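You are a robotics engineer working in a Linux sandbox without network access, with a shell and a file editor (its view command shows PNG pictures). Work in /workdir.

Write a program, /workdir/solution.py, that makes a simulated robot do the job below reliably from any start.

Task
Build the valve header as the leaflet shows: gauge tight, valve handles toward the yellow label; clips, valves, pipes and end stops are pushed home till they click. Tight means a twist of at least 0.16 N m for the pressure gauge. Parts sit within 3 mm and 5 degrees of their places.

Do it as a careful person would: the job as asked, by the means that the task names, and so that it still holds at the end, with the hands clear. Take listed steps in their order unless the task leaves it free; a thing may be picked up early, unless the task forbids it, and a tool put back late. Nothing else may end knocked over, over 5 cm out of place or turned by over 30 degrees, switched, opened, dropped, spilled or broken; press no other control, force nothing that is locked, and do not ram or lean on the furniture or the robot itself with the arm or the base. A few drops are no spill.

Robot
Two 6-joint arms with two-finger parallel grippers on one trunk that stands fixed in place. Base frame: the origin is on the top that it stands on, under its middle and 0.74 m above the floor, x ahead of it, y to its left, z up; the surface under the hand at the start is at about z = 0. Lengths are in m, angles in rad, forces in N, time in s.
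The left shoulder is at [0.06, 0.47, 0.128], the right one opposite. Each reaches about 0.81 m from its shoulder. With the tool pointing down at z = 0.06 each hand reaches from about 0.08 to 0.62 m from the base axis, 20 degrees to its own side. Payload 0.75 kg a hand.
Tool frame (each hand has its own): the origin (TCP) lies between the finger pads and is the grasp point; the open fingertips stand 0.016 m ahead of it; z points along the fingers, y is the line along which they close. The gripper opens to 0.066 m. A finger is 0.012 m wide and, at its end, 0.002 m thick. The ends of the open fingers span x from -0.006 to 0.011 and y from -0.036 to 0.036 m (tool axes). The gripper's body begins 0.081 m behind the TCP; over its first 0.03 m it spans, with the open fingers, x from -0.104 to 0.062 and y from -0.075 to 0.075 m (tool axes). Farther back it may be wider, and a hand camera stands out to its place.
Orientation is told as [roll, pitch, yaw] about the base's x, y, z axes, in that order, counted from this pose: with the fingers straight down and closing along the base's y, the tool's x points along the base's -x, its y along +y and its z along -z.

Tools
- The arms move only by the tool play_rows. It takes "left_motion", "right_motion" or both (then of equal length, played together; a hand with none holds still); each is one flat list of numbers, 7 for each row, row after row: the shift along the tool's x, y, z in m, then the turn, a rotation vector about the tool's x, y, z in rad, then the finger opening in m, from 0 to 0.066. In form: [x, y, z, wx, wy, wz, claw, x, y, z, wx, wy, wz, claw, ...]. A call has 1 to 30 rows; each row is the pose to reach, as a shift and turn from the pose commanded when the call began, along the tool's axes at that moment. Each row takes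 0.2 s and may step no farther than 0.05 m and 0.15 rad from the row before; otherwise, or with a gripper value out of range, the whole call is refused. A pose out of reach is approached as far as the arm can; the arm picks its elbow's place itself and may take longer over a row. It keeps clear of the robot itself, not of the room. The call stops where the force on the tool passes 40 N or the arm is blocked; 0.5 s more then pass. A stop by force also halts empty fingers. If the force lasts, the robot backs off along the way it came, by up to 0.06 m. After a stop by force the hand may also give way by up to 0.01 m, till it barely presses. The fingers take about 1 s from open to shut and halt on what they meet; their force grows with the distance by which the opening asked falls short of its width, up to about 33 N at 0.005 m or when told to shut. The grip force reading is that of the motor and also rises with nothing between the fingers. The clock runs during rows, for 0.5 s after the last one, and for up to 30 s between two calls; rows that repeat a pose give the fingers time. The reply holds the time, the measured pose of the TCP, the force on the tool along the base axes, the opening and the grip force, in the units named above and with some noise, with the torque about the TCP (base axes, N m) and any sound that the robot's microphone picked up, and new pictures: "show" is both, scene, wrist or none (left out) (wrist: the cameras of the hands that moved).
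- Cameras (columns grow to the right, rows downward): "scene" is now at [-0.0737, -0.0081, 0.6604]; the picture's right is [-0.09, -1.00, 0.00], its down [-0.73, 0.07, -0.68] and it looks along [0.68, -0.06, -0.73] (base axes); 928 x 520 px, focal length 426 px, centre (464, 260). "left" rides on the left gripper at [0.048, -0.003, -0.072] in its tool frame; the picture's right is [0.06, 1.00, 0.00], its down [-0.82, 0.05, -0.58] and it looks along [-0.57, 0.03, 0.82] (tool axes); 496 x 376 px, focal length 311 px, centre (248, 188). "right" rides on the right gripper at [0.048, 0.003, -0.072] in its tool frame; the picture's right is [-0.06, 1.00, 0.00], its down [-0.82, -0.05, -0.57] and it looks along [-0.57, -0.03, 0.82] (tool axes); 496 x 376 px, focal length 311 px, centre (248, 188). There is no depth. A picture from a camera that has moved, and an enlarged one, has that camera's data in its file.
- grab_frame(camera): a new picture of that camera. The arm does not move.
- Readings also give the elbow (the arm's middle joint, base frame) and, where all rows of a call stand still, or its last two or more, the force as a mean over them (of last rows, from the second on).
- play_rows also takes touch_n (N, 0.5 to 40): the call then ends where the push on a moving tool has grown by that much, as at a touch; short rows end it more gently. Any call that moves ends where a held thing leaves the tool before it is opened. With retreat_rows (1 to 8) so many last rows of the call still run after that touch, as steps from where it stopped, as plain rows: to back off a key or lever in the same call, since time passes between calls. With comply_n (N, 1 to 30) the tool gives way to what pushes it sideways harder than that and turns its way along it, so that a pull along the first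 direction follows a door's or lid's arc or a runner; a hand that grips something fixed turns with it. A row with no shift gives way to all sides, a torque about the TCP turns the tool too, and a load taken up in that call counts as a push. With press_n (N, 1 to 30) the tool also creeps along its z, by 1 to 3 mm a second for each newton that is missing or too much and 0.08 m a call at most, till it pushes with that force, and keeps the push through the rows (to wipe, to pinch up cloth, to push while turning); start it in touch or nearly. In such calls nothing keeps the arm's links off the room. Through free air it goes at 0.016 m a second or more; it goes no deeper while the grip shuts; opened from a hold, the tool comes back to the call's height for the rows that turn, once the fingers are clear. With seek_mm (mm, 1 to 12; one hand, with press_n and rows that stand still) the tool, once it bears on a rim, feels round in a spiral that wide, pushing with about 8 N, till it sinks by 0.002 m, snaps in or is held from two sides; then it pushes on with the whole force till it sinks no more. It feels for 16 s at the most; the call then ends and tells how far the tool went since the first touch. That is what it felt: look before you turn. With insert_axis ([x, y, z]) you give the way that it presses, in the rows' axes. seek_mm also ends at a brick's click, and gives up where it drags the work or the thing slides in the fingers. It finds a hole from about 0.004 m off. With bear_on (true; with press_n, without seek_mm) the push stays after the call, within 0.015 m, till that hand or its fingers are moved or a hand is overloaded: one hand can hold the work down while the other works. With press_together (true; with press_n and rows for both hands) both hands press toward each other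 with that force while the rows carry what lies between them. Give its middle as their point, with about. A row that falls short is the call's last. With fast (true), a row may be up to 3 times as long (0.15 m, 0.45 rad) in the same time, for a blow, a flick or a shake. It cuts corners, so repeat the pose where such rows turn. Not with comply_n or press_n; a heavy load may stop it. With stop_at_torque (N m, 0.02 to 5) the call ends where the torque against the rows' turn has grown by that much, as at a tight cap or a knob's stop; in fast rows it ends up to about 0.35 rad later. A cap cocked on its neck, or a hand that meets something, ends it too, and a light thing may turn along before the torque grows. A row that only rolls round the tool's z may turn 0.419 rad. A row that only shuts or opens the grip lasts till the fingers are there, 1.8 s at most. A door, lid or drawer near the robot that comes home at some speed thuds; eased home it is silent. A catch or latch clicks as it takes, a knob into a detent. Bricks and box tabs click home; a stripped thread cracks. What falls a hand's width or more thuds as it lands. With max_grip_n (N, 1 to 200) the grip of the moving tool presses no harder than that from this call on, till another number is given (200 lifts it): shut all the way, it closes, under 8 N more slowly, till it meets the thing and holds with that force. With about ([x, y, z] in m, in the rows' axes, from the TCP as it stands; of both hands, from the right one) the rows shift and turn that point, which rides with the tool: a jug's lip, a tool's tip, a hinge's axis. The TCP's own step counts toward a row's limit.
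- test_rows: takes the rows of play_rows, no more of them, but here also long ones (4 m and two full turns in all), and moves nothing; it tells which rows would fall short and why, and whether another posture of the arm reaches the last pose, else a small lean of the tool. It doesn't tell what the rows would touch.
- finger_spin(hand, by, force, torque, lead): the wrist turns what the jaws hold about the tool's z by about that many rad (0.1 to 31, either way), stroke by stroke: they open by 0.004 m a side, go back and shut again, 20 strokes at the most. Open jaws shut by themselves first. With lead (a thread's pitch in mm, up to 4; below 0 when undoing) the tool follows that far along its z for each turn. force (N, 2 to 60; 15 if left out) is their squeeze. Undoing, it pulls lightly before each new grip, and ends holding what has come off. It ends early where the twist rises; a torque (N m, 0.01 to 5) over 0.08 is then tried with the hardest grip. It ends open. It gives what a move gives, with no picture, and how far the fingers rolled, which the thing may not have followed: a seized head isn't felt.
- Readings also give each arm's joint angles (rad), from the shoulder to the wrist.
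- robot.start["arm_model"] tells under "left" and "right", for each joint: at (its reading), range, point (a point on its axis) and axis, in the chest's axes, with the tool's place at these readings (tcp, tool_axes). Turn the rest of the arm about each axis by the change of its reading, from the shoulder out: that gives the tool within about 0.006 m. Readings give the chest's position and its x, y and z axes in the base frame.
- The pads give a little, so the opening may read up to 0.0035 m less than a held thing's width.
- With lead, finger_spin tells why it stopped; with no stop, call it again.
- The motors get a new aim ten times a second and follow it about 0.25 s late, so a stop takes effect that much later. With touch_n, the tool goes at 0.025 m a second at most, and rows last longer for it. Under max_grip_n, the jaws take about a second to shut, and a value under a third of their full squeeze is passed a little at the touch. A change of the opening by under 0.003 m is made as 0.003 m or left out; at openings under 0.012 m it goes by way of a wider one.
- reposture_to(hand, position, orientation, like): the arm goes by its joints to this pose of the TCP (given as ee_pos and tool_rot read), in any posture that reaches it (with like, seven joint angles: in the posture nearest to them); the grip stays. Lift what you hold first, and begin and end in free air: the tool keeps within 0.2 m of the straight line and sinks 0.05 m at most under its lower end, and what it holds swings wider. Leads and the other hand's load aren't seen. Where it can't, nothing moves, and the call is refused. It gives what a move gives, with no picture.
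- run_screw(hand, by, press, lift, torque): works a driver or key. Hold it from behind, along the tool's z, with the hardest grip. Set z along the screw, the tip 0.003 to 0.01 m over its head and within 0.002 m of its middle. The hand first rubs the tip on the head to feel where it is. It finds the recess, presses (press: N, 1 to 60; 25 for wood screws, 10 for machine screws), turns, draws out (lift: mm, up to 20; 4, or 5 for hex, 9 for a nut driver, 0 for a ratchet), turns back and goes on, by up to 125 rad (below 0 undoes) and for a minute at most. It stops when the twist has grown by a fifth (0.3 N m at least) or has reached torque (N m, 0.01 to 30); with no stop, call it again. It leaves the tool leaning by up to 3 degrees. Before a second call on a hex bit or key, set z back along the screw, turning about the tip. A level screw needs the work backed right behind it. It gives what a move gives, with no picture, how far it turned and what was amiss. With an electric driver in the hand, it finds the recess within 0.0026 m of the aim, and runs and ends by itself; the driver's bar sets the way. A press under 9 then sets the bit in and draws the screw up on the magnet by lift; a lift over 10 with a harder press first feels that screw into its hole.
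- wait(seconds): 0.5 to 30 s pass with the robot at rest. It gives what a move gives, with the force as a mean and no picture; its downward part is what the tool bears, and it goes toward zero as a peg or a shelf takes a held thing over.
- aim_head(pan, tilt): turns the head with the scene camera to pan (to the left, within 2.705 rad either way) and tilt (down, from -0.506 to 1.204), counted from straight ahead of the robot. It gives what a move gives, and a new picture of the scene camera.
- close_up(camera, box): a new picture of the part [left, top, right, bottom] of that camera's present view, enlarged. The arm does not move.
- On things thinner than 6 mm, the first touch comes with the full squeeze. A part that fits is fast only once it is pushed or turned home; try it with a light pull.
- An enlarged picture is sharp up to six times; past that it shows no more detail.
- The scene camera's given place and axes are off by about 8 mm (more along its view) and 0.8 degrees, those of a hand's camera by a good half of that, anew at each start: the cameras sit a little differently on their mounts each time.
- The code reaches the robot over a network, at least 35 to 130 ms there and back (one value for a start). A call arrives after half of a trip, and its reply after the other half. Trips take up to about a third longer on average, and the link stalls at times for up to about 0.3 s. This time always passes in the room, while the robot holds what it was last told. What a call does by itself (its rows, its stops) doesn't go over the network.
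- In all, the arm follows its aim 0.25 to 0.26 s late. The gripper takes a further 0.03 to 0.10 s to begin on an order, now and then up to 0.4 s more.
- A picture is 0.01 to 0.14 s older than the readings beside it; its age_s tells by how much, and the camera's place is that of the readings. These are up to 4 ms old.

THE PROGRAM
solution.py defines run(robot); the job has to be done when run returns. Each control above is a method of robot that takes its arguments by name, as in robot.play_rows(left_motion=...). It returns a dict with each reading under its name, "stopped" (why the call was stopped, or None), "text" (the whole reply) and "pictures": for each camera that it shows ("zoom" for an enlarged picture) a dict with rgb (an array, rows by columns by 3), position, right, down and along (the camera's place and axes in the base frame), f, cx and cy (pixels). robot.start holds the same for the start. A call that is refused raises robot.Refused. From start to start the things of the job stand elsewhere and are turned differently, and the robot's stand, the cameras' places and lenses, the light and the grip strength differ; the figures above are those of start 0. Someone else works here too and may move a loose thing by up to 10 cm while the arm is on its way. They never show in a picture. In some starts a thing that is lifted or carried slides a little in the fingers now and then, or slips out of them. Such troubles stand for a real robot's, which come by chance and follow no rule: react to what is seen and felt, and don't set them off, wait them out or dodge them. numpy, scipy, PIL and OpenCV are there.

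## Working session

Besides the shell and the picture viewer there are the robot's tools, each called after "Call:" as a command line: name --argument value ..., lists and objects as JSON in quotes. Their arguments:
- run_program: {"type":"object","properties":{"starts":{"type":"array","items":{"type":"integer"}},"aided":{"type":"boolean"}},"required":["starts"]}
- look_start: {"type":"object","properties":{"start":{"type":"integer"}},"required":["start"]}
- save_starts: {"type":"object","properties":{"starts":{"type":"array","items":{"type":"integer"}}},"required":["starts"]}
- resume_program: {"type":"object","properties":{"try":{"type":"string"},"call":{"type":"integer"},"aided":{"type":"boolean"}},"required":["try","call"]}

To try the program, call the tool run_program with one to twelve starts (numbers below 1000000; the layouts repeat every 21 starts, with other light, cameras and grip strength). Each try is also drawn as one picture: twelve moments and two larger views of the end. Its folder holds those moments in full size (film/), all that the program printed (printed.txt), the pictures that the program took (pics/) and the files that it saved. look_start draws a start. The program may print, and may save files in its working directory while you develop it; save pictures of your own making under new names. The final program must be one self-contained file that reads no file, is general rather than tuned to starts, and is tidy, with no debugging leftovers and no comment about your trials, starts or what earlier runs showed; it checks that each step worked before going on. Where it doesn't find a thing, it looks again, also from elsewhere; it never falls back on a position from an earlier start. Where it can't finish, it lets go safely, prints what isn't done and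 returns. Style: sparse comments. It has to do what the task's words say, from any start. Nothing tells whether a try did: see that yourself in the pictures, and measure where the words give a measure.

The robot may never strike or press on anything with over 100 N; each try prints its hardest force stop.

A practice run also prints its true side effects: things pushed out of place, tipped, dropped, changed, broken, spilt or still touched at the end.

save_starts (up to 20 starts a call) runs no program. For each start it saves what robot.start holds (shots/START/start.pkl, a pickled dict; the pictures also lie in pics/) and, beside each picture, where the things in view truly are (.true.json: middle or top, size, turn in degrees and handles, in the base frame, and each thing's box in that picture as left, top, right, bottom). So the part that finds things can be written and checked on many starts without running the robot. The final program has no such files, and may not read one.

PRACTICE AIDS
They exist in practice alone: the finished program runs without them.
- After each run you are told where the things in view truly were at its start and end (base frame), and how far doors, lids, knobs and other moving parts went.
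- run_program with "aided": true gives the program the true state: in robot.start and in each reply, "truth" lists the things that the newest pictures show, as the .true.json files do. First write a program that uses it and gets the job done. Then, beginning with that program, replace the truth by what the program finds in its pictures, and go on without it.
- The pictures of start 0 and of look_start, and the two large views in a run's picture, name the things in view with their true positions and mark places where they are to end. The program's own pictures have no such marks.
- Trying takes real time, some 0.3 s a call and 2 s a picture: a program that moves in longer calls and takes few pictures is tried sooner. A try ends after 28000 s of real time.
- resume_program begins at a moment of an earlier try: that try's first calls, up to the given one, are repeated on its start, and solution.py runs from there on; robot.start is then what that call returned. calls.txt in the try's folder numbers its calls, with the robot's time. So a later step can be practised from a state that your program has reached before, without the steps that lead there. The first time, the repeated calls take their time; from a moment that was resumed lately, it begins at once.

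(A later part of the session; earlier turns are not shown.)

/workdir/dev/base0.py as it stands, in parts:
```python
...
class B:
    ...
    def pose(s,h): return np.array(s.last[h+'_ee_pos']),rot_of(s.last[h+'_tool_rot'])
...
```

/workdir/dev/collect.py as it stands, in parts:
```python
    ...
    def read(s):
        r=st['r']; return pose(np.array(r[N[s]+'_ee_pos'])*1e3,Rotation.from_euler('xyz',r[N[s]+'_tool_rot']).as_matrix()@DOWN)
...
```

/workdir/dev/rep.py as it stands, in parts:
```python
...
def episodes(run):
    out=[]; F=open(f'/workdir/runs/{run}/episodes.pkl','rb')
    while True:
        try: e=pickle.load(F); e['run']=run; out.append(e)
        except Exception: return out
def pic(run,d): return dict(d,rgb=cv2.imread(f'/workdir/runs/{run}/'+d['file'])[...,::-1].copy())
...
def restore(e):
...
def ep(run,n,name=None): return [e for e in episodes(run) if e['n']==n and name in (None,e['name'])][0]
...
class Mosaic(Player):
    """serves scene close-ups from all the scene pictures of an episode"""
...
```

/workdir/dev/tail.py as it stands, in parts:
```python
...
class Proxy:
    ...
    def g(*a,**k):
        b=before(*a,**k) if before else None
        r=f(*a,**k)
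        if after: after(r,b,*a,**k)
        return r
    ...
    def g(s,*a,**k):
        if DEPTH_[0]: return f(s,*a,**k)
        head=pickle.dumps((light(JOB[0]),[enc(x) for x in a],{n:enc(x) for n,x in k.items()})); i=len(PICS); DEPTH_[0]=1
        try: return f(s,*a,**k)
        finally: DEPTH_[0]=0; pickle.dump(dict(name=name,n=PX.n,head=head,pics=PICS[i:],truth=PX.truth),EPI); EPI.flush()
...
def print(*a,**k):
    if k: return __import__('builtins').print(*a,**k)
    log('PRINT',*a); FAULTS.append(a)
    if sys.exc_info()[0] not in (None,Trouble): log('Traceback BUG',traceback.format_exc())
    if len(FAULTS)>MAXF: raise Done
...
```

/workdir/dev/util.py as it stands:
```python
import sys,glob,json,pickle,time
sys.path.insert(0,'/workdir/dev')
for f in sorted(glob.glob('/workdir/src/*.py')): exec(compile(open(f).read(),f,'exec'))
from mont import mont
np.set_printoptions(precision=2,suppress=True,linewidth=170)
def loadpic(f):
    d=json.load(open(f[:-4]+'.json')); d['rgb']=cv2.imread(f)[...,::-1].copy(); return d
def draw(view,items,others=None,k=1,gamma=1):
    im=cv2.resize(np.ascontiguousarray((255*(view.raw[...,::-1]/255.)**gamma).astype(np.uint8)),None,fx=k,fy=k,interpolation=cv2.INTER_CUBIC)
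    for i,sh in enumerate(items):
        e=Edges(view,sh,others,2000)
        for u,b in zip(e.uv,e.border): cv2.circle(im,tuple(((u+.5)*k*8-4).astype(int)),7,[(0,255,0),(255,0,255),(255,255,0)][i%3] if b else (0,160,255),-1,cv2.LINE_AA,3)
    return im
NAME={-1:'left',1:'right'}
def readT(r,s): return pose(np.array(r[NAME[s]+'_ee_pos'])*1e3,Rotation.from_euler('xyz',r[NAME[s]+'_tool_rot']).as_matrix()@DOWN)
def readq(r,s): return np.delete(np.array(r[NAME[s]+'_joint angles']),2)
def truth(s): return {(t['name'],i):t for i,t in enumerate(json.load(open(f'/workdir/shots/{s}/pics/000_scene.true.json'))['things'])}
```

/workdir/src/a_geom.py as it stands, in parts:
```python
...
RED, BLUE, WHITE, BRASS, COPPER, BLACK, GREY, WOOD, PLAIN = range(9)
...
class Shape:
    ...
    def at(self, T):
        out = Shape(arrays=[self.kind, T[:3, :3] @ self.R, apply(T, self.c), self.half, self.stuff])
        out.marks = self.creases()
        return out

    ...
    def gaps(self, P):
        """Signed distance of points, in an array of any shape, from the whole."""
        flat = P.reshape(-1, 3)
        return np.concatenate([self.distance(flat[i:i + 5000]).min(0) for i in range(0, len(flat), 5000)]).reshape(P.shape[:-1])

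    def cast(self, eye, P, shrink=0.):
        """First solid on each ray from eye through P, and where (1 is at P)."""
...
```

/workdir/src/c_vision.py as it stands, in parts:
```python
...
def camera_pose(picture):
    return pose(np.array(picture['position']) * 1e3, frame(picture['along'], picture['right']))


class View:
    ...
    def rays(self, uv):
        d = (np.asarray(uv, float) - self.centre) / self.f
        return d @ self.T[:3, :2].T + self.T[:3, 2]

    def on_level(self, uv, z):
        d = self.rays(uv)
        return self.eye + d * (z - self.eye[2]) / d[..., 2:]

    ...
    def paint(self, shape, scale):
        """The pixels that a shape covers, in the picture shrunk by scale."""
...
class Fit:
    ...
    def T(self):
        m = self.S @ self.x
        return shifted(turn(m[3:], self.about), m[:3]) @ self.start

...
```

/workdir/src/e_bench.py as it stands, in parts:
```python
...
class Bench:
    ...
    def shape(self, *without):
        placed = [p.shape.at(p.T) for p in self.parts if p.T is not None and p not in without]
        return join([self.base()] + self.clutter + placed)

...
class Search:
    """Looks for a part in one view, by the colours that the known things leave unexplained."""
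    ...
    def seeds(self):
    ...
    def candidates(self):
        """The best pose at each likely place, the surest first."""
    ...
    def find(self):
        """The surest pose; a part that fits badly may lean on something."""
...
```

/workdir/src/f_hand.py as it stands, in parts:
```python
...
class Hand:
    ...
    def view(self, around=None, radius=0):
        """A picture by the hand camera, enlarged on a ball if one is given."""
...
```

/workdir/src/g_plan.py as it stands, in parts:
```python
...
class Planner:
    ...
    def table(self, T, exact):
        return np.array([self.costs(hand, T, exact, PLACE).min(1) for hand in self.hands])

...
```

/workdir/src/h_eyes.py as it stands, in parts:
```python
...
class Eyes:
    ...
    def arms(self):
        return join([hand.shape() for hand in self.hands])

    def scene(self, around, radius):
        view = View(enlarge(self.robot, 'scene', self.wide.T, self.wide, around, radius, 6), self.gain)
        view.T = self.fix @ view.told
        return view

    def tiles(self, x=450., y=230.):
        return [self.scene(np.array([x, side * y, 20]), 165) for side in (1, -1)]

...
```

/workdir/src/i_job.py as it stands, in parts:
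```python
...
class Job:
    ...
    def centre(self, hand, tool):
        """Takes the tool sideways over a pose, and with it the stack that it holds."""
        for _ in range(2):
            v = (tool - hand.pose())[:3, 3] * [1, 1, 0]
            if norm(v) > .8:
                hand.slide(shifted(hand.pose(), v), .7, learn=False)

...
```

View /workdir/view/b.png

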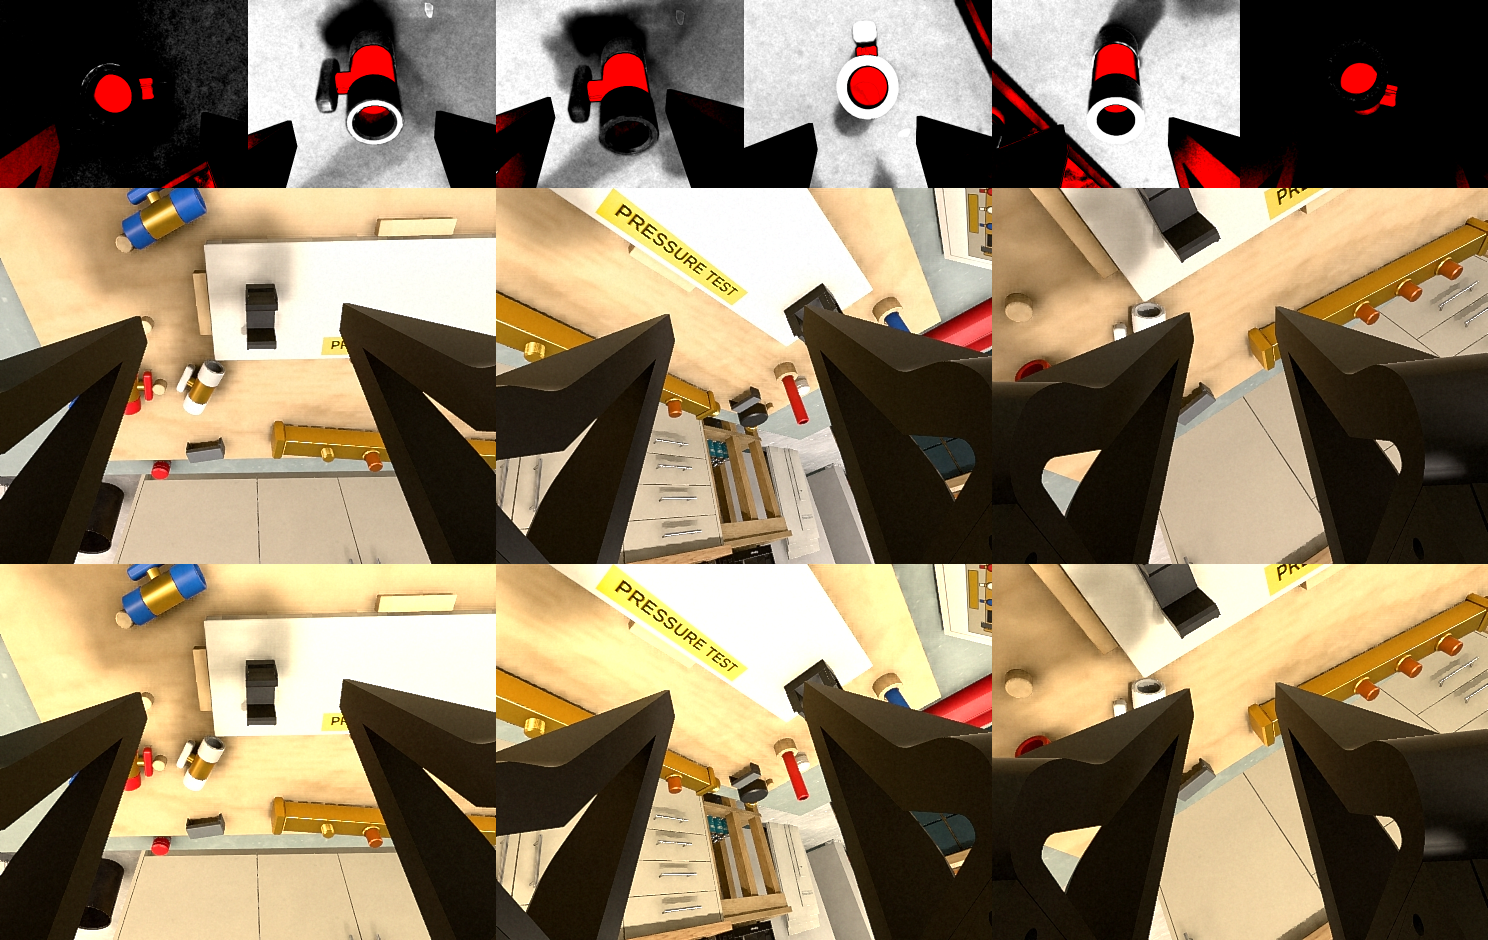

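```bash
cd /workdir; ls runs | sed 's/_start.*//' | uniq -c | tr '\n' ' '; ls runs/*/episodes.pkl | wc -l; cat > dev/t3.py <<'EOF'
exec(open('/workdir/dev/rep.py').read())
import glob,sys
def top(job,view,hand):
    uv=np.mgrid[4:view.size[0]:8,4:view.size[1]:8].reshape(2,-1).T
    P=view.on_level(uv,0); b=job.bench
    ok=(view.rays(uv)[:,2]<-.3)&(P[:,:2]>b.table[0]+20).all(1)&(P[:,:2]<b.table[1]-20).all(1)
    m=cv2.dilate(view.paint(b.shape()+hand.shape(),1),np.ones((25,25)))
    ok&=m[uv[:,1],uv[:,0]]==0
    c=view.raw[uv[ok,1],uv[ok,0]].astype(float)
    return c[(c.max(1)<250)&(c.min(1)>70)]
for f in sorted(glob.glob('runs/0[67]*/episodes.pkl')):
    run=f.split('/')[1]
    if run[:3] not in('064','065','067','068','073'): continue
    res={'left':[],'right':[]}; gain={}
    for e in [e for e in episodes(run) if e['name']=='locate' and e['pics']][::3]:
        job,a,k=restore(e); h=a[0]
        v=object.__new__(View); p=pic(run,e['pics'][0]); v.raw=p['rgb']; v.f=p['f']; v.centre=np.array([p['cx'],p['cy']])-.5; v.size=np.array(v.raw.shape[1::-1]); v.T=h.pose()@h.lens
        c=top(job,v,h); gain[h.name]=h.gain
        if len(c)>150: m=np.median(c/c[:,1:2],0); res[h.name].append(m)
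    s=run
    for n in res:
        if res[n]:
            r=np.array(res[n]); m=np.median(r,0); g=m*gain[n]; g/=g[1]
            s+=f'  {n[0]} n{len(r):2d} raw {m[0]:.2f} {m[2]:.2f} sd {r[:,0].std():.3f} {r[:,2].std():.3f} -> {g[0]:.2f} {g[2]:.2f}'
    print(s,flush=True)
EOF
python3 dev/t3.py 2>&1 | tail -50
```

```text
      1 002       1 004       1 005      12 006       1 007       1 008       1 009       2 010       1 011       4 012       2 013       1 014       1 015       1 016       1 017       1 018       1 019       1 020       1 021       1 022       1 023       1 024       1 025       1 026       1 027       1 028       1 029       4 030       4 031       1 032       1 033       1 034       4 035       1 036       8 037       8 038       8 039       8 040       2 041       1 042       8 043       1 044       1 045       8 046       8 047       4 052       8 053       1 054       1 055       1 056      12 057       1 059       1 060       1 061       1 062       1 063       1 064       8 065       8 066       8 067       8 068       1 070       8 071       8 072       8 073 144
064_start104
065_start105  l n 5 raw 1.12 0.79 sd 0.092 0.083 -> 1.13 0.78  r n 7 raw 0.91 0.97 sd 0.102 0.090 -> 0.91 0.98
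065_start1057  l n 4 raw 1.18 0.70 sd 0.099 0.070 -> 1.14 0.78  r n 5 raw 0.89 0.93 sd 0.105 0.100 -> 0.93 0.96
065_start1059  l n 5 raw 1.14 0.79 sd 0.114 0.103 -> 1.13 0.78  r n 9 raw 0.97 0.94 sd 0.106 0.099 -> 0.94 0.95
065_start106  l n 6 raw 0.85 1.06 sd 0.098 0.097 -> 0.91 0.97  r n 9 raw 0.89 1.03 sd 0.097 0.095 -> 0.91 0.98
065_start110  l n 5 raw 1.10 0.81 sd 0.105 0.102 -> 1.13 0.79  r n 4 raw 1.06 0.84 sd 0.089 0.081 -> 1.13 0.79
065_start123  l n 4 raw 1.08 0.84 sd 0.109 0.091 -> 1.03 0.87  r n 5 raw 1.10 0.82 sd 0.078 0.064 -> 1.13 0.80
065_start124  l n 5 raw 1.14 0.82 sd 0.107 0.097 -> 1.12 0.79  r n 7 raw 0.90 1.04 sd 0.084 0.089 -> 0.91 0.98
065_start129  l n 4 raw 1.15 0.78 sd 0.101 0.092 -> 1.13 0.78  r n 5 raw 0.96 0.95 sd 0.116 0.102 -> 0.94 0.97
067_start1061  l n15 raw 0.94 0.97 sd 0.087 0.070 -> 0.92 0.97  r n13 raw 0.92 0.98 sd 0.001 0.004 -> 0.96 0.93
067_start221  l n 5 raw 0.97 0.92 sd 0.095 0.094 -> 1.03 0.91  r n 9 raw 0.94 0.91 sd 0.115 0.106 -> 0.94 0.90
067_start224  l n 8 raw 0.98 0.92 sd 0.112 0.101 -> 0.97 0.92  r n 3 raw 0.93 0.96 sd 0.003 0.005 -> 0.92 0.97
067_start225  l n 3 raw 1.15 0.78 sd 0.112 0.105 -> 1.14 0.77  r n 5 raw 0.93 0.98 sd 0.005 0.007 -> 0.92 0.98
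067_start226  l n 5 raw 1.07 0.85 sd 0.097 0.086 -> 1.11 0.81  r n 4 raw 0.95 0.97 sd 0.095 0.082 -> 0.92 0.97
067_start227  l n 5 raw 0.95 0.93 sd 0.091 0.075 -> 0.92 0.97  r n 5 raw 1.15 0.77 sd 0.108 0.091 -> 1.13 0.79
067_start230  l n 6 raw 1.03 0.82 sd 0.105 0.077 -> 1.04 0.86  r n 7 raw 0.93 0.91 sd 0.070 0.057 -> 0.93 0.96
067_start242  l n 3 raw 0.95 0.93 sd 0.109 0.090 -> 0.91 0.98  r n 7 raw 0.92 0.91 sd 0.112 0.095 -> 0.92 0.98
068_start1061  l n 9 raw 0.94 0.96 sd 0.099 0.077 -> 0.92 0.96  r n 7 raw 0.92 0.98 sd 0.003 0.001 -> 1.01 0.85
068_start221  l n 5 raw 1.06 0.80 sd 0.101 0.093 -> 1.12 0.79  r n 7 raw 0.95 0.91 sd 0.104 0.098 -> 0.96 0.90
068_start300  l n 4 raw 0.99 0.90 sd 0.107 0.100 -> 1.02 0.88  r n 9 raw 0.90 0.97 sd 0.063 0.059 -> 0.92 0.97
068_start301  l n 4 raw 1.15 0.76 sd 0.002 0.003 -> 1.14 0.77  r n 4 raw 0.95 0.96 sd 0.100 0.093 -> 0.91 0.99
068_start302  l n 4 raw 0.88 0.93 sd 0.092 0.076 -> 0.91 0.97  r n 4 raw 0.93 0.93 sd 0.001 0.002 -> 0.91 0.99
068_start303  l n 4 raw 1.09 0.80 sd 0.094 0.078 -> 1.12 0.79  r n 8 raw 0.90 0.97 sd 0.080 0.075 -> 0.93 0.96
068_start304  l n 5 raw 1.10 0.79 sd 0.116 0.107 -> 1.13 0.78  r n10 raw 0.93 0.96 sd 0.004 0.010 -> 0.92 0.97
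068_start306  l n 4 raw 0.89 1.02 sd 0.097 0.091 -> 0.90 0.98  r n 9 raw 0.90 1.03 sd 0.102 0.101 -> 0.92 0.98
073_start400  l n 6 raw 0.96 0.93 sd 0.108 0.090 -> 0.92 0.97  r n12 raw 0.97 0.93 sd 0.082 0.069 -> 0.93 0.97
073_start402  l n13 raw 0.91 0.97 sd 0.080 0.074 -> 0.92 0.98  r n19 raw 0.87 0.99 sd 0.089 0.090 -> 0.92 0.97
073_start405  l n 5 raw 0.88 0.99 sd 0.085 0.079 -> 0.91 0.97  r n 9 raw 0.92 0.99 sd 0.099 0.094 -> 0.93 0.97
073_start407  l n 7 raw 0.93 0.94 sd 0.106 0.095 -> 0.94 0.94  r n 8 raw 0.92 0.97 sd 0.074 0.071 -> 0.93 0.97
073_start409  l n 7 raw 0.89 0.97 sd 0.103 0.091 -> 0.93 0.94  r n12 raw 0.93 0.95 sd 0.058 0.052 -> 0.98 0.89
073_start411  l n 5 raw 1.22 0.74 sd 0.115 0.093 -> 1.13 0.78  r n 7 raw 0.99 0.93 sd 0.090 0.082 -> 1.01 0.85
073_start416  l n 5 raw 0.91 0.96 sd 0.094 0.079 -> 0.90 0.97  r n 9 raw 0.88 1.02 sd 0.090 0.085 -> 0.91 0.99
073_start419  l n 5 raw 0.93 0.95 sd 0.088 0.074 -> 0.92 0.97  r n 8 raw 0.93 0.95 sd 0.090 0.076 -> 0.92 0.98
```

```bash
cd /workdir; sed -n 20,39p src/b_parts.py; cat > dev/t3.py <<'EOF'
exec(open('/workdir/dev/rep.py').read())
import glob,sys
def top(b,view,hidden):
    uv=np.mgrid[4:view.size[0]:8,4:view.size[1]:8].reshape(2,-1).T
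    P=view.on_level(uv,0)
    ok=(view.rays(uv)[:,2]<-.3)&(P[:,:2]>b.table[0]+20).all(1)&(P[:,:2]<b.table[1]-20).all(1)
    ok&=hidden.cast(view.eye,P)[1]>.999
    c=view.raw[uv[ok,1],uv[ok,0]].astype(float)
    return c[(c.max(1)<250)&(c.min(1)>70)],ok.sum()
def mk(p,T):
    v=object.__new__(View); v.raw=p['rgb']; v.f=p['f']; v.centre=np.array([p['cx'],p['cy']])-.5; v.size=np.array(v.raw.shape[1::-1]); v.T=T if T is not None else camera_pose(p); return v
for f in sorted(glob.glob('runs/0[67]*/episodes.pkl')):
    run=f.split('/')[1]
    if run[:3] not in('065','067','068','071','072','073'): continue
    res={'left':[],'right':[]}; gain={}; E=episodes(run)
    L=[e for e in E if e['name']=='locate' and e['pics']]
    for e in L[::2]:
        job,a,k=restore(e); h=a[0]
        c,n=top(job.bench,mk(pic(run,e['pics'][0]),h.pose()@h.lens),job.bench.shape()+h.shape()); gain[h.name]=h.gain
        if len(c)>300: m=np.median(c/c[:,1:2],0); res[h.name].append(m)
    s=run[:3]+run[9:].rjust(5)
    if not L or E[0]['name']!='find_bench': continue
    job,a,k=restore(L[0]); c,n=top(job.bench,mk(pic(run,E[0]['pics'][0]),None),job.bench.shape()+job.eyes.arms())
    res['scene']=[np.median(c/c[:,1:2],0)]; gain['scene']=job.eyes.gain
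    for n_ in res:
        if res[n_]:
            r=np.array(res[n_]); m=np.median(r,0); g=m*gain[n_]; g/=g[1]
            s+=f' | {n_[0]} n{len(r):2d} {m[0]:.2f} {m[2]:.2f} sd {r.std(0).max():.3f} > {g[0]:.2f} {g[2]:.2f}'
    print(s,len(c),n,flush=True)
EOF
python3 dev/t3.py 2>&1 | tail -50
```

```text
def mount_shape():
    s = [box(55, 170, (0, 16), WHITE), box((31, 51), 65, (15, 16.1), BRASS)]
    for y in (-SADDLE_Y, SADDLE_Y):
        span = (y - 12.3, y + 12.3)
        s.append(box(22.6, span, (16, 28), BLACK))
        for a in (-1, 1):
            s += [box((13.5 * a, 19.9 * a), span, (28, 53.5), BLACK), box((15.5 * a, 19.4 * a), span, (52.5, 55.5), BLACK)]
            s += [box((19.9 * a, 22.6 * a), (y + 10.6 * b, y + 12.3 * b), (28, 50.5), BLACK) for b in (-1, 1)]
    return Shape(s)


def header_shape():
    s = [box(12.7, 140, 12.7, BRASS), rod(11.7, -168, -150, BRASS, axis=Y), rod(6.9, 12.7, 24.5, BRASS, STUD_Y * Y)]
    for a in (-1, 1):
        s += [box(16, (140 * a, 149 * a), 14.8, BRASS), box(14.8, (140 * a, 149 * a), 16, BRASS),
              box(14.8, (145 * a, 150 * a), 14.8, BRASS)]
    for y in SPIGOT_Y.values():
        s += [rod(10.3, 12.7, 16, BRASS, y * Y), rod(7.9, 16, 32, COPPER, y * Y), rod(6.9, 31, 33, COPPER, y * Y)]
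065  105 | l n 4 0.89 0.99 sd 0.006 > 0.90 0.98 | r n11 0.92 0.97 sd 0.005 > 0.91 0.98 | s n 1 0.91 1.00 sd 0.000 > 0.91 0.99 428 437
065 1057 | l n 1 0.95 0.86 sd 0.000 > 0.92 0.96 | r n 6 0.89 0.93 sd 0.005 > 0.93 0.96 | s n 1 0.99 0.87 sd 0.000 > 0.92 1.00 429 430
065 1059 | l n 2 0.92 0.99 sd 0.002 > 0.91 0.97 | r n 9 0.97 0.95 sd 0.012 > 0.94 0.95 | s n 1 0.96 0.97 sd 0.000 > 0.93 0.97 380 390
065  106 | l n 5 0.84 1.06 sd 0.004 > 0.91 0.97 | r n12 0.89 1.03 sd 0.003 > 0.91 0.98 | s n 1 0.89 1.03 sd 0.000 > 0.92 0.99 534 541
065  110 | l n 1 0.89 1.01 sd 0.000 > 0.91 0.98 | r n 6 0.86 1.02 sd 0.005 > 0.92 0.96 | s n 1 0.87 1.01 sd 0.000 > 0.93 0.96 435 454
065  123 | l n 2 0.96 0.95 sd 0.004 > 0.91 0.98 | r n10 0.91 0.99 sd 0.010 > 0.93 0.96 | s n 1 0.93 0.96 sd 0.000 > 0.92 0.99 644 655
065  124 | l n 4 0.92 1.02 sd 0.003 > 0.91 0.98 | r n 7 0.90 1.04 sd 0.002 > 0.91 0.98 | s n 1 0.89 1.02 sd 0.000 > 0.92 0.97 461 462
065  129 | l n 6 0.93 0.99 sd 0.007 > 0.91 0.98 | r n 9 0.95 0.95 sd 0.008 > 0.92 0.97 | s n 1 0.93 0.98 sd 0.000 > 0.92 0.98 499 501
067 1061 | l n18 0.94 0.97 sd 0.004 > 0.92 0.97 | r n20 0.92 0.98 sd 0.003 > 0.96 0.93 | s n 1 0.94 0.98 sd 0.000 > 0.94 0.98 46 517
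067  221 | l n 4 0.87 0.97 sd 0.008 > 0.92 0.96 | r n11 0.94 0.92 sd 0.006 > 0.94 0.92 | s n 1 0.87 0.96 sd 0.000 > 0.93 0.96 627 649
067  224 | l n 8 0.92 0.96 sd 0.006 > 0.92 0.96 | r n 8 0.94 0.95 sd 0.006 > 0.93 0.96 | s n 1 0.94 0.96 sd 0.000 > 0.92 0.97 293 313
067  225 | l n 2 0.91 0.99 sd 0.005 > 0.90 0.98 | r n 9 0.94 0.98 sd 0.009 > 0.92 0.98 | s n 1 0.95 0.97 sd 0.000 > 0.92 0.99 420 420
067  226 | l n 8 0.88 1.02 sd 0.004 > 0.92 0.97 | r n 3 0.95 0.97 sd 0.003 > 0.92 0.97 | s n 1 0.93 0.99 sd 0.000 > 0.93 0.96 669 671
067  227 | l n 4 0.95 0.94 sd 0.004 > 0.92 0.98 | r n 8 0.93 0.96 sd 0.004 > 0.91 0.98 | s n 1 0.93 0.96 sd 0.000 > 0.92 0.98 478 481
067  230 | l n 3 0.92 0.90 sd 0.007 > 0.93 0.94 | r n11 0.93 0.90 sd 0.005 > 0.93 0.95 | s n 1 0.91 0.90 sd 0.000 > 0.92 0.98 511 517
067  242 | l n 5 0.95 0.93 sd 0.004 > 0.91 0.98 | r n 9 0.92 0.92 sd 0.004 > 0.91 0.98 | s n 1 0.87 0.96 sd 0.000 > 0.91 0.99 622 629
068 1061 | l n 9 0.94 0.97 sd 0.003 > 0.92 0.97 | r n 9 0.92 0.98 sd 0.003 > 1.01 0.85 | s n 1 0.94 0.97 sd 0.000 > 0.94 0.97 60 516
068  221 | l n 5 0.87 0.97 sd 0.008 > 0.93 0.96 | r n10 0.94 0.92 sd 0.006 > 0.95 0.91 | s n 1 0.87 0.96 sd 0.000 > 0.93 0.97 625 650
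068  300 | l n 4 0.89 1.00 sd 0.004 > 0.91 0.98 | r n11 0.90 0.98 sd 0.008 > 0.92 0.98 | s n 1 0.89 0.98 sd 0.000 > 0.92 0.98 662 683
068  301 | l n 2 0.91 0.97 sd 0.008 > 0.90 0.98 | r n 8 0.95 0.95 sd 0.004 > 0.92 0.98 | s n 1 0.95 0.94 sd 0.000 > 0.91 0.99 491 495
068  302 | l n 7 0.88 0.94 sd 0.004 > 0.90 0.98 | r n 4 0.93 0.93 sd 0.002 > 0.91 0.99 | s n 1 0.89 0.96 sd 0.000 > 0.91 1.00 387 388
068  303 | l n 3 0.89 0.97 sd 0.006 > 0.92 0.96 | r n 7 0.90 0.97 sd 0.005 > 0.93 0.96 | s n 1 0.90 0.96 sd 0.000 > 0.93 0.97 461 477
068  304 | l n 3 0.88 0.98 sd 0.003 > 0.91 0.97 | r n12 0.93 0.96 sd 0.008 > 0.92 0.98 | s n 1 0.90 0.98 sd 0.000 > 0.92 0.98 437 454
068  306 | l n 4 0.88 1.03 sd 0.003 > 0.90 0.98 | r n 6 0.90 1.04 sd 0.006 > 0.92 0.98 | s n 1 0.93 1.01 sd 0.000 > 0.91 0.98 319 322
071  314 | l n 4 0.92 0.98 sd 0.006 > 0.91 0.97 | s n 1 0.94 0.94 sd 0.000 > 0.92 0.98 527 543
071  315 | l n 2 0.92 1.00 sd 0.003 > 0.91 0.96 | s n 1 0.91 0.99 sd 0.000 > 0.92 0.98 545 558
071  316 | r n 4 0.89 1.00 sd 0.003 > 0.91 0.98 | s n 1 0.86 1.03 sd 0.000 > 0.91 0.98 502 504
071  317 | l n 1 0.87 0.98 sd 0.000 > 0.90 0.97 | s n 1 0.91 0.95 sd 0.000 > 0.92 0.97 406 410
071  318 | l n 2 0.93 0.98 sd 0.001 > 0.92 0.95 | r n 4 0.97 0.91 sd 0.004 > 0.94 0.94 | s n 1 0.96 0.94 sd 0.000 > 0.93 0.97 332 354
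071  319 | s n 1 0.92 0.95 sd 0.000 > 0.92 0.97 366 380
071  320 | l n 2 0.90 1.04 sd 0.003 > 0.91 0.98 | r n 3 0.88 1.06 sd 0.006 > 0.93 0.96 | s n 1 0.89 1.06 sd 0.000 > 0.93 0.97 76 407
071  321 | r n 2 0.86 0.99 sd 0.002 > 0.92 0.97 | s n 1 0.99 0.93 sd 0.000 > 0.95 0.96 477 480
072  227 | r n 2 0.93 0.96 sd 0.002 > 0.91 0.98 | s n 1 0.93 0.96 sd 0.000 > 0.92 0.98 480 483
072  306 | l n 4 0.89 1.02 sd 0.002 > 0.90 0.98 | r n13 0.90 1.04 sd 0.005 > 0.92 0.98 | s n 1 0.93 1.01 sd 0.000 > 0.91 0.98 320 323
072  314 | l n 6 0.91 0.99 sd 0.006 > 0.91 0.97 | r n 2 0.93 0.95 sd 0.003 > 0.97 0.92 | s n 1 0.94 0.94 sd 0.000 > 0.92 0.98 542 556
072  315 | l n 7 0.93 1.02 sd 0.003 > 0.91 0.98 | r n 1 0.94 0.98 sd 0.000 > 0.92 0.98 | s n 1 0.91 0.99 sd 0.000 > 0.92 0.98 544 558
072  317 | l n12 0.87 0.99 sd 0.004 > 0.90 0.98 | r n 2 0.93 0.94 sd 0.001 > 0.92 0.97 | s n 1 0.91 0.95 sd 0.000 > 0.92 0.97 403 407
072  318 | l n16 0.93 0.98 sd 0.003 > 0.94 0.92 | r n10 0.98 0.91 sd 0.003 > 0.94 0.96 | s n 1 0.96 0.94 sd 0.000 > 0.93 0.96 336 359
072  320 | s n 1 0.89 1.06 sd 0.000 > 0.93 0.97 76 413
072  321 | l n 2 0.89 0.99 sd 0.005 > 0.91 0.97 | r n 7 0.86 1.00 sd 0.004 > 0.92 0.97 | s n 1 0.99 0.93 sd 0.000 > 0.95 0.96 475 476
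073  400 | l n 6 0.96 0.93 sd 0.003 > 0.92 0.97 | r n14 0.97 0.93 sd 0.008 > 0.93 0.97 | s n 1 0.95 0.95 sd 0.000 > 0.92 0.99 431 433
073  402 | l n18 0.91 0.97 sd 0.003 > 0.91 0.98 | r n17 0.87 0.99 sd 0.006 > 0.92 0.97 | s n 1 0.94 0.95 sd 0.000 > 0.92 0.98 392 400
073  405 | l n 7 0.88 0.99 sd 0.006 > 0.91 0.97 | r n11 0.91 0.99 sd 0.008 > 0.92 0.97 | s n 1 0.91 0.98 sd 0.000 > 0.92 0.98 358 372
073  407 | l n 6 0.92 0.97 sd 0.013 > 0.92 0.97 | r n 8 0.92 0.97 sd 0.008 > 0.93 0.97 | s n 1 0.96 0.95 sd 0.000 > 0.92 0.98 564 564
073  409 | l n 5 0.89 0.98 sd 0.002 > 0.93 0.94 | r n13 0.93 0.95 sd 0.010 > 0.98 0.89 | s n 1 0.94 0.96 sd 0.000 > 0.93 0.97 642 642
073  411 | l n 6 0.98 0.93 sd 0.005 > 0.91 0.98 | r n11 0.99 0.93 sd 0.003 > 1.01 0.85 | s n 1 0.91 0.97 sd 0.000 > 0.92 0.99 566 574
073  416 | l n 6 0.91 0.97 sd 0.007 > 0.90 0.98 | r n10 0.89 1.02 sd 0.006 > 0.91 0.98 | s n 1 0.86 1.03 sd 0.000 > 0.91 0.99 314 317
073  419 | l n 5 0.93 0.95 sd 0.011 > 0.92 0.97 | r n10 0.93 0.95 sd 0.003 > 0.92 0.98 | s n 1 0.94 0.95 sd 0.000 > 0.91 1.00 662 678
```

```bash
cd /workdir; cp -r src dev/bak/src_1400; cat > dev/t3.py <<'EOF'
exec(open('/workdir/dev/rep.py').read())
run='073_start402'
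e=ep(run,490,'survey'); job,a,k=restore(e); eyes=job.eyes; b=job.bench
eyes.robot=Mosaic(e,dict(f=eyes.wide.f,centre=eyes.wide.centre))
g=b['gauge']; hidden=eyes.arms(); print([ (p.name,p.T is None) for p in b.parts if p.T is None], 'leaflet',b.clutter[0].c.round(0))
ims=[]
for v in eyes.tiles()[1:]+eyes.tiles(290.,370.)[1:]+[eyes.scene(np.array([306,-124,30.]),60)]:
  for g in (b['gauge'],b['blue valve']):
    s=Search(v,b,g,hidden)
    print(g.name,[v.on_level(uv,25).round() for uv in s.seeds()],[(round(sc,2),g.centre(T).round(),T[:3,0].round(2)) for sc,T in s.candidates()])
    C=s.candidates()
    if g.kind=='gauge': ims.append(draw(v,[g.shape.at(T) for _,T in C[:1]])); ims.append(np.dstack([v.stuff[BLACK],v.stuff[BRASS],v.stuff[BRASS]]))
cv2.imwrite('view/a.png',cv2.resize(np.vstack([np.hstack(ims[i:i+2]) for i in (0,2,4)]),None,fx=.7,fy=.7))
EOF
python3 dev/t3.py 2>&1 | tail -50
```

```text
[('blue valve', True), ('gauge', True)] leaflet [[ 196.  -65.  136.]
 [ 173.  -63.    2.]
 [ 207.  -66.    4.]
 [ 111. -185.  109.]
 [ 130.   66.  109.]]
gauge [array([ 305., -356.,   25.])] []
blue valve [array([ 287., -146.,   25.])] [(np.float64(0.45), array([ 305., -148.,   19.]), array([ 0.12,  0.92, -0.36]))]
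gauge [array([ 303., -354.,   25.])] []
blue valve [array([ 290., -146.,   25.])] [(np.float64(0.48), array([ 305., -148.,   19.]), array([ 0.11,  0.93, -0.35]))]
gauge [] []
blue valve [array([ 289., -146.,   25.])] [(np.float64(0.46), array([ 305., -148.,   19.]), array([ 0.12,  0.92, -0.38]))]
```

View /workdir/view/a.png

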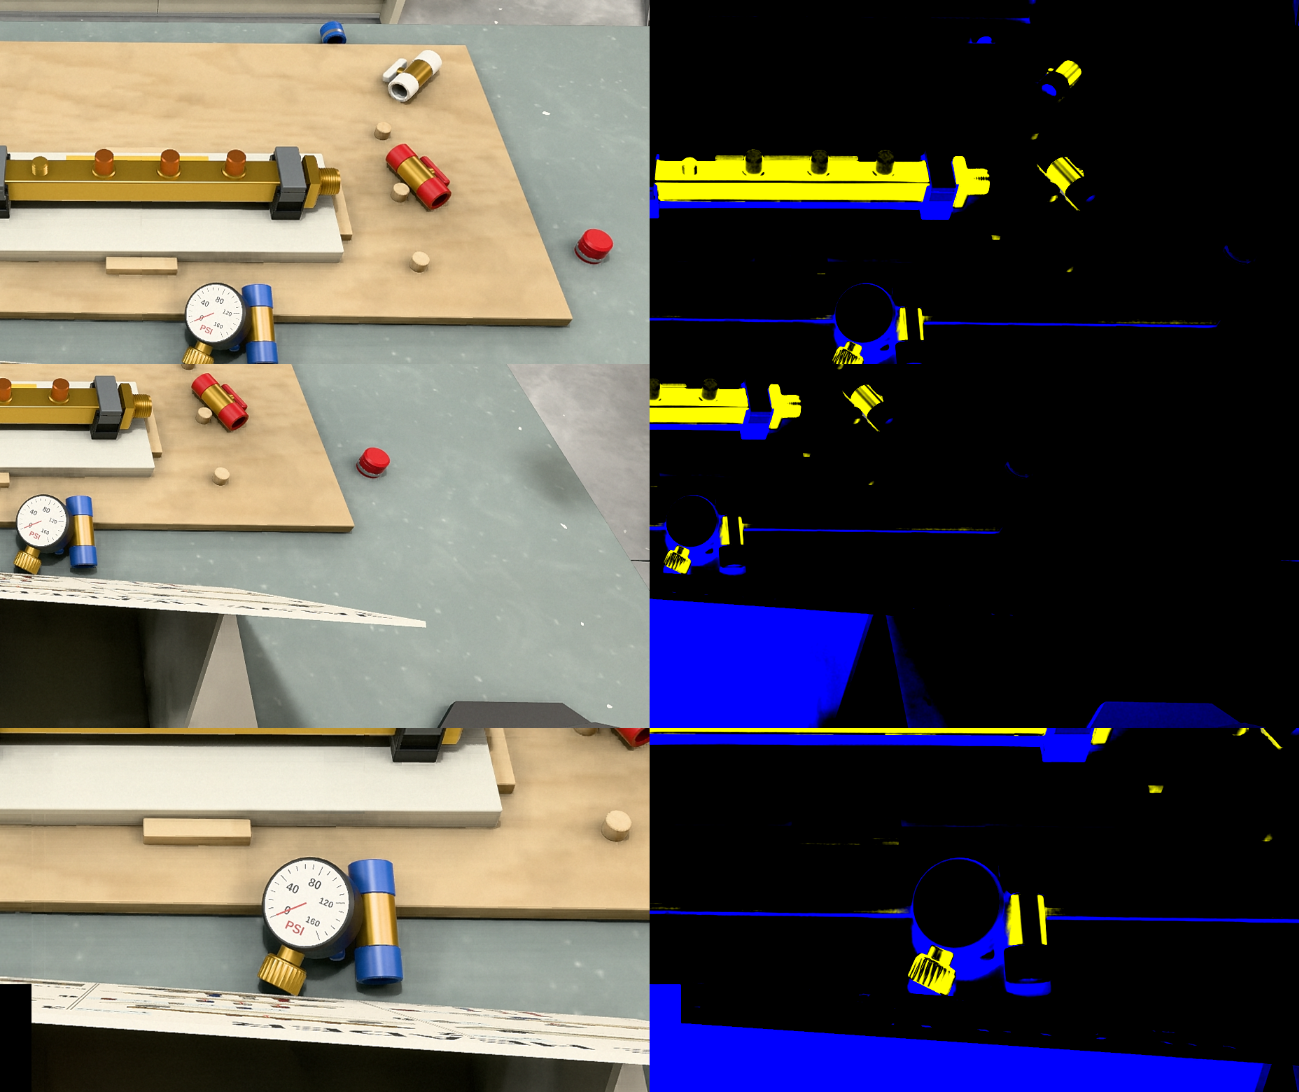

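```bash
cd /workdir; grep -n "def leaflet_shape" -A8 src/b_parts.py; grep -n "def gaps" -A10 src/a_geom.py; cat >> dev/t3.py <<'EOF'
print('---')
g=b['gauge']
b.on_table=lambda p,slack=0:(print('   seed',p.round(),b.clutter[0].gaps(p).round(1)),True)[1]
for v in eyes.tiles()[1:]+eyes.tiles(290.,370.)[1:]+[eyes.scene(np.array([306,-124,30.]),60)]:
    s=Search(v,b,g,hidden)
    print([(round(sc,2),g.centre(T).round(),T[:3,0].round(2)) for sc,T in s.candidates()])
print([(round(sc,2),g.centre(T).round(),T[:3,0].round(2)) for sc,T in [s.find() for _ in range(3)]])
EOF
python3 dev/t3.py 2>&1 | sed -n '/---/,$p'
```

```text
73:def leaflet_shape():
74-    """The leaflet on its stand, with the stand's two ribs and the shade between them."""
75-    ribs = [slab([-87, y, 4], [-28, y, 215], X, 2, 1, PLAIN) for y in (-126, 126)]
76-    return Shape([slab([95, 0, 8], [-55, 0, 265], X, -3, (-210, 210), WHITE), box((-97, 90), 210, (0, 4), PLAIN),
77-                  box((-25, 85), 125, (4, 4.3), BLACK)] + ribs)
78-
79-
80-def tray_shape():
81-    walls = [box(*spans, (0, 26), RED) for a in (-1, 1) for spans in (((56 * a, 60 * a), 60), (60, (56 * a, 60 * a)))]
165:    def gaps(self, P):
166-        """Signed distance of points, in an array of any shape, from the whole."""
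167-        flat = P.reshape(-1, 3)
168-        return np.concatenate([self.distance(flat[i:i + 5000]).min(0) for i in range(0, len(flat), 5000)]).reshape(P.shape[:-1])
169-
170-    def cast(self, eye, P, shrink=0.):
171-        """First solid on each ray from eye through P, and where (1 is at P)."""
172-        o = self.local(eye[None]).astype(np.float32)
173-        d = ((P - eye) @ self.R + 1e-9).astype(np.float32)
174-        h = np.maximum(self.half - shrink, 1e-3)[:, None].astype(np.float32)
175-        a, b = (-h - o) / d, (h - o) / d
---
   seed [ 269. -108.   25.] 8.8
   seed [ 305. -356.   25.] 91.9
   seed [ 249. -117.   38.] -1.3
[(np.float64(0.37), array([ 249., -117.,   38.]), array([-0.21,  0.98, -0.  ]))]
   seed [ 278. -110.   25.] 16.8
   seed [ 303. -354.   25.] 89.4
   seed [ 253. -126.   38.] 2.3
[(np.float64(0.26), array([ 253., -126.,   38.]), array([-0.91,  0.41, -0.  ]))]
   seed [ 278. -109.   25.] 16.9
   seed [ 253. -126.   38.] 2.7
[(np.float64(0.21), array([ 253., -126.,   38.]), array([-0.91,  0.41, -0.01]))]
   seed [ 278. -109.   25.] 16.9
   seed [ 253. -126.   38.] 2.6
   seed [ 278. -109.   25.] 16.9
   seed [ 253. -126.   38.] 2.6
   seed [ 278. -109.   25.] 16.9
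   seed [ 306. -114.   20.] 38.9
[(np.float64(0.22), array([ 253., -126.,   38.]), array([-0.91,  0.41, -0.  ])), (np.float64(0.21), array([ 253., -126.,   38.]), array([-0.91,  0.41, -0.  ])), (np.float64(0.41), array([ 305., -115.,   20.]), array([-0.28,  0.4 ,  0.87]))]
```

```bash
cd /workdir; grep -A44 'NOTE wound 1075' runs/064_start104/log.txt | cut -c1-130; sed -n '/^\[\(22[0-9]\|23[0-4]\)\]/p' runs/073_start402/log.txt | cut -c1-150;  sed -n 346,353p runs/073_start402/calls.txt | cut -c1-400
```

```text
[275] NOTE wound 1075.9 True
[276] TRUE wound [([0.425, 0.137, 0.107], 90.0, 0)]
[278]     bear 0 [ 0.  -0.1 -0. ][ 0. -0.  0.] F [-5.5  4.9 -0.2] snap
[279]     jaws 66.0 -> 65.5 0.0
[281]     jaws 0 -> 21.1 30.0
[282]     bear -3 [-0.1  0.   0.4][ 0.1 -0.1 -0. ] F [ -4.9   2.9 -13.6] snap
[284]     bear 0 [ 0.4  0.1 -0.2][ 0.  -0.   0.2] F [ 1.7 -1.5 -2. ] snap
[285]     jaws 66.0 -> 65.5 0.0
[287]     jaws 0 -> 21.1 29.6
[288]     bear -3 [-0.3  0.   0.4][ 0.   0.1 -0.1] F [ -4.2   3.3 -11.3] snap
[290]     bear 0 [ 0.3 -0.1 -0.4][-0.1  0.  -0. ] F [-5.5  5.7 -4.8] snap
[291]     jaws 66.0 -> 65.5 0.1
[293]     jaws 0 -> 21.5 30.1
[294]     bear -3 [-0.1  0.   0.3][ 0. -0.  0.] F [ -5.5   4.4 -12.8] snap
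[296]     bear 0 [-0.1  0.2 -0.2][-0.   0.2 -0. ] F [-8.6  7.  -6. ] snap
[297]     jaws 66.0 -> 65.5 0.2
[299]     jaws 0 -> 21.1 30.4
[300]     bear -3 [-0.3  0.1  0.4][ 0.1  0.1 -0. ] F [ -4.7   3.4 -12.4] snap
[302]     bear 0 [ 0.1  0.1 -0.2][-0.  0. -0.] F [-6.5  5.3 -5.6] snap
[303]     jaws 66.0 -> 65.5 0.0
[305]     jaws 0 -> 21.1 29.9
[306]     bear -3 [-0.5  0.   1.1][0.  0.1 0.1] F [ -7.3   5.5 -12.8] snap
[308] TRUE unwound [([0.427, 0.134, 0.111], 86.0, 1)]
[314]     twist -0.04 q5 2.20 -> 2.58 z 126.4
[315]     bear 4 [-0.3  0.1 -1.6][-0.   0.2 -0. ] F [-0.1 -1.3  8.5] snap
[322]     twist -0.05 q5 2.58 -> -0.80 z 123.6
[323]     bear 0 [-0.1  0.   0.2][ 0.1 -0.1  0. ] F [ 0.2 -0.3 -1.3] snap
[324]     jaws 66.0 -> 65.5 0.0
[326]     jaws 0 -> 21.1 29.2
[327]     bear 2 [ 0.1 -0.  -0.3][-0.   0.1 -0. ] F [-6.8  6.   2.9] snap
[334]     twist 0.03 q5 2.33 -> -0.80 z 123.7
[335]     bear 0 [-0.4  0.2  0.2][ 0.1  0.1 -0.2] F [-9.   7.3 -1.3] snap
[336]     jaws 66.0 -> 65.9 0.1
[338]     jaws 0 -> 21.1 29.7
[339]     bear 2 [ 0.1 -0.  -0.2][-0.  0. -0.] F [ 3.2 -3.1  7.8] snap
[346]     twist -0.01 q5 2.33 -> -0.80 z 123.3
[347]     bear 0 [-0.   0.   0.1][ 0. -0.  0.] F [-0.8 -0.7  0.4] snap
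[348]     jaws 66.0 -> 65.5 0.1
[350]     jaws 0 -> 21.1 29.7
[351]     bear 2 [-0.  -0.  -0.2][-0.   0.1 -0. ] F [-4.6  4.9  2.1] snap
[358]     twist -0.04 q5 2.33 -> -0.80 z 124.2
[359]     bear 0 [-0.1  0.2  0.1][ 0.1  0.1 -0.2] F [-1.1  1.1 -0.3] snap
[360]     jaws 66.0 -> 65.9 0.0
[362]     jaws 0 -> 21.1 30.0
[363]     bear 2 [ 0.1 -0.  -0.2][-0.  0. -0.] F [-1.4  0.9  5. ] snap
[220] NOTE seated gauge True 0.45 0.42 [ 3.6 -1.1 -1. ][-1.5 -5.2 -1.5] 
[222]   locate left 0.37 n346 [-0.4  0.4 -0.3][-0.4  0.   0.2]
[223]   spot gauge [-0.8  2.1 -1.9][-0.2  0.2  0.5]
[223]   ends gauge lead 5.00
[224]     slide [ 1.3  0.8 -2.8][0.1 0.1 0.5] F [ 3.5 -3.3  1.4] load 0.0
[225]   locate left 0.28 n335 [0.  0.6 0.2][-0.1 -0.  -0. ]
[226]   spot gauge [-0.1 -0.6 -0.9][ 0.   0.4 -1.1]
[226]   ends gauge lead 5.00
[227]     slide [-1.5  0.2 -0.7][ 0.2  0.  -0.1] F [-0.5  0.3 -0.2] load 0.0
[228]     jaws 0 -> 21.5 30.9
[233]     twist -0.04 q5 2.44 -> 2.68 z 123.9
[234]     bear 4 [-0.2  0.1 -2.4][0.2 0.2 0.1] F [-2.7  2.9  3.7] 
346 623.3 s play_rows
347 624.3 s play_rows
348 629.4 s play_rows
349 630.2 s play_rows
350 630.9 s play_rows
351 631.7 s play_rows
352 632.5 s play_rows
353 633.5 s play_rows
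```

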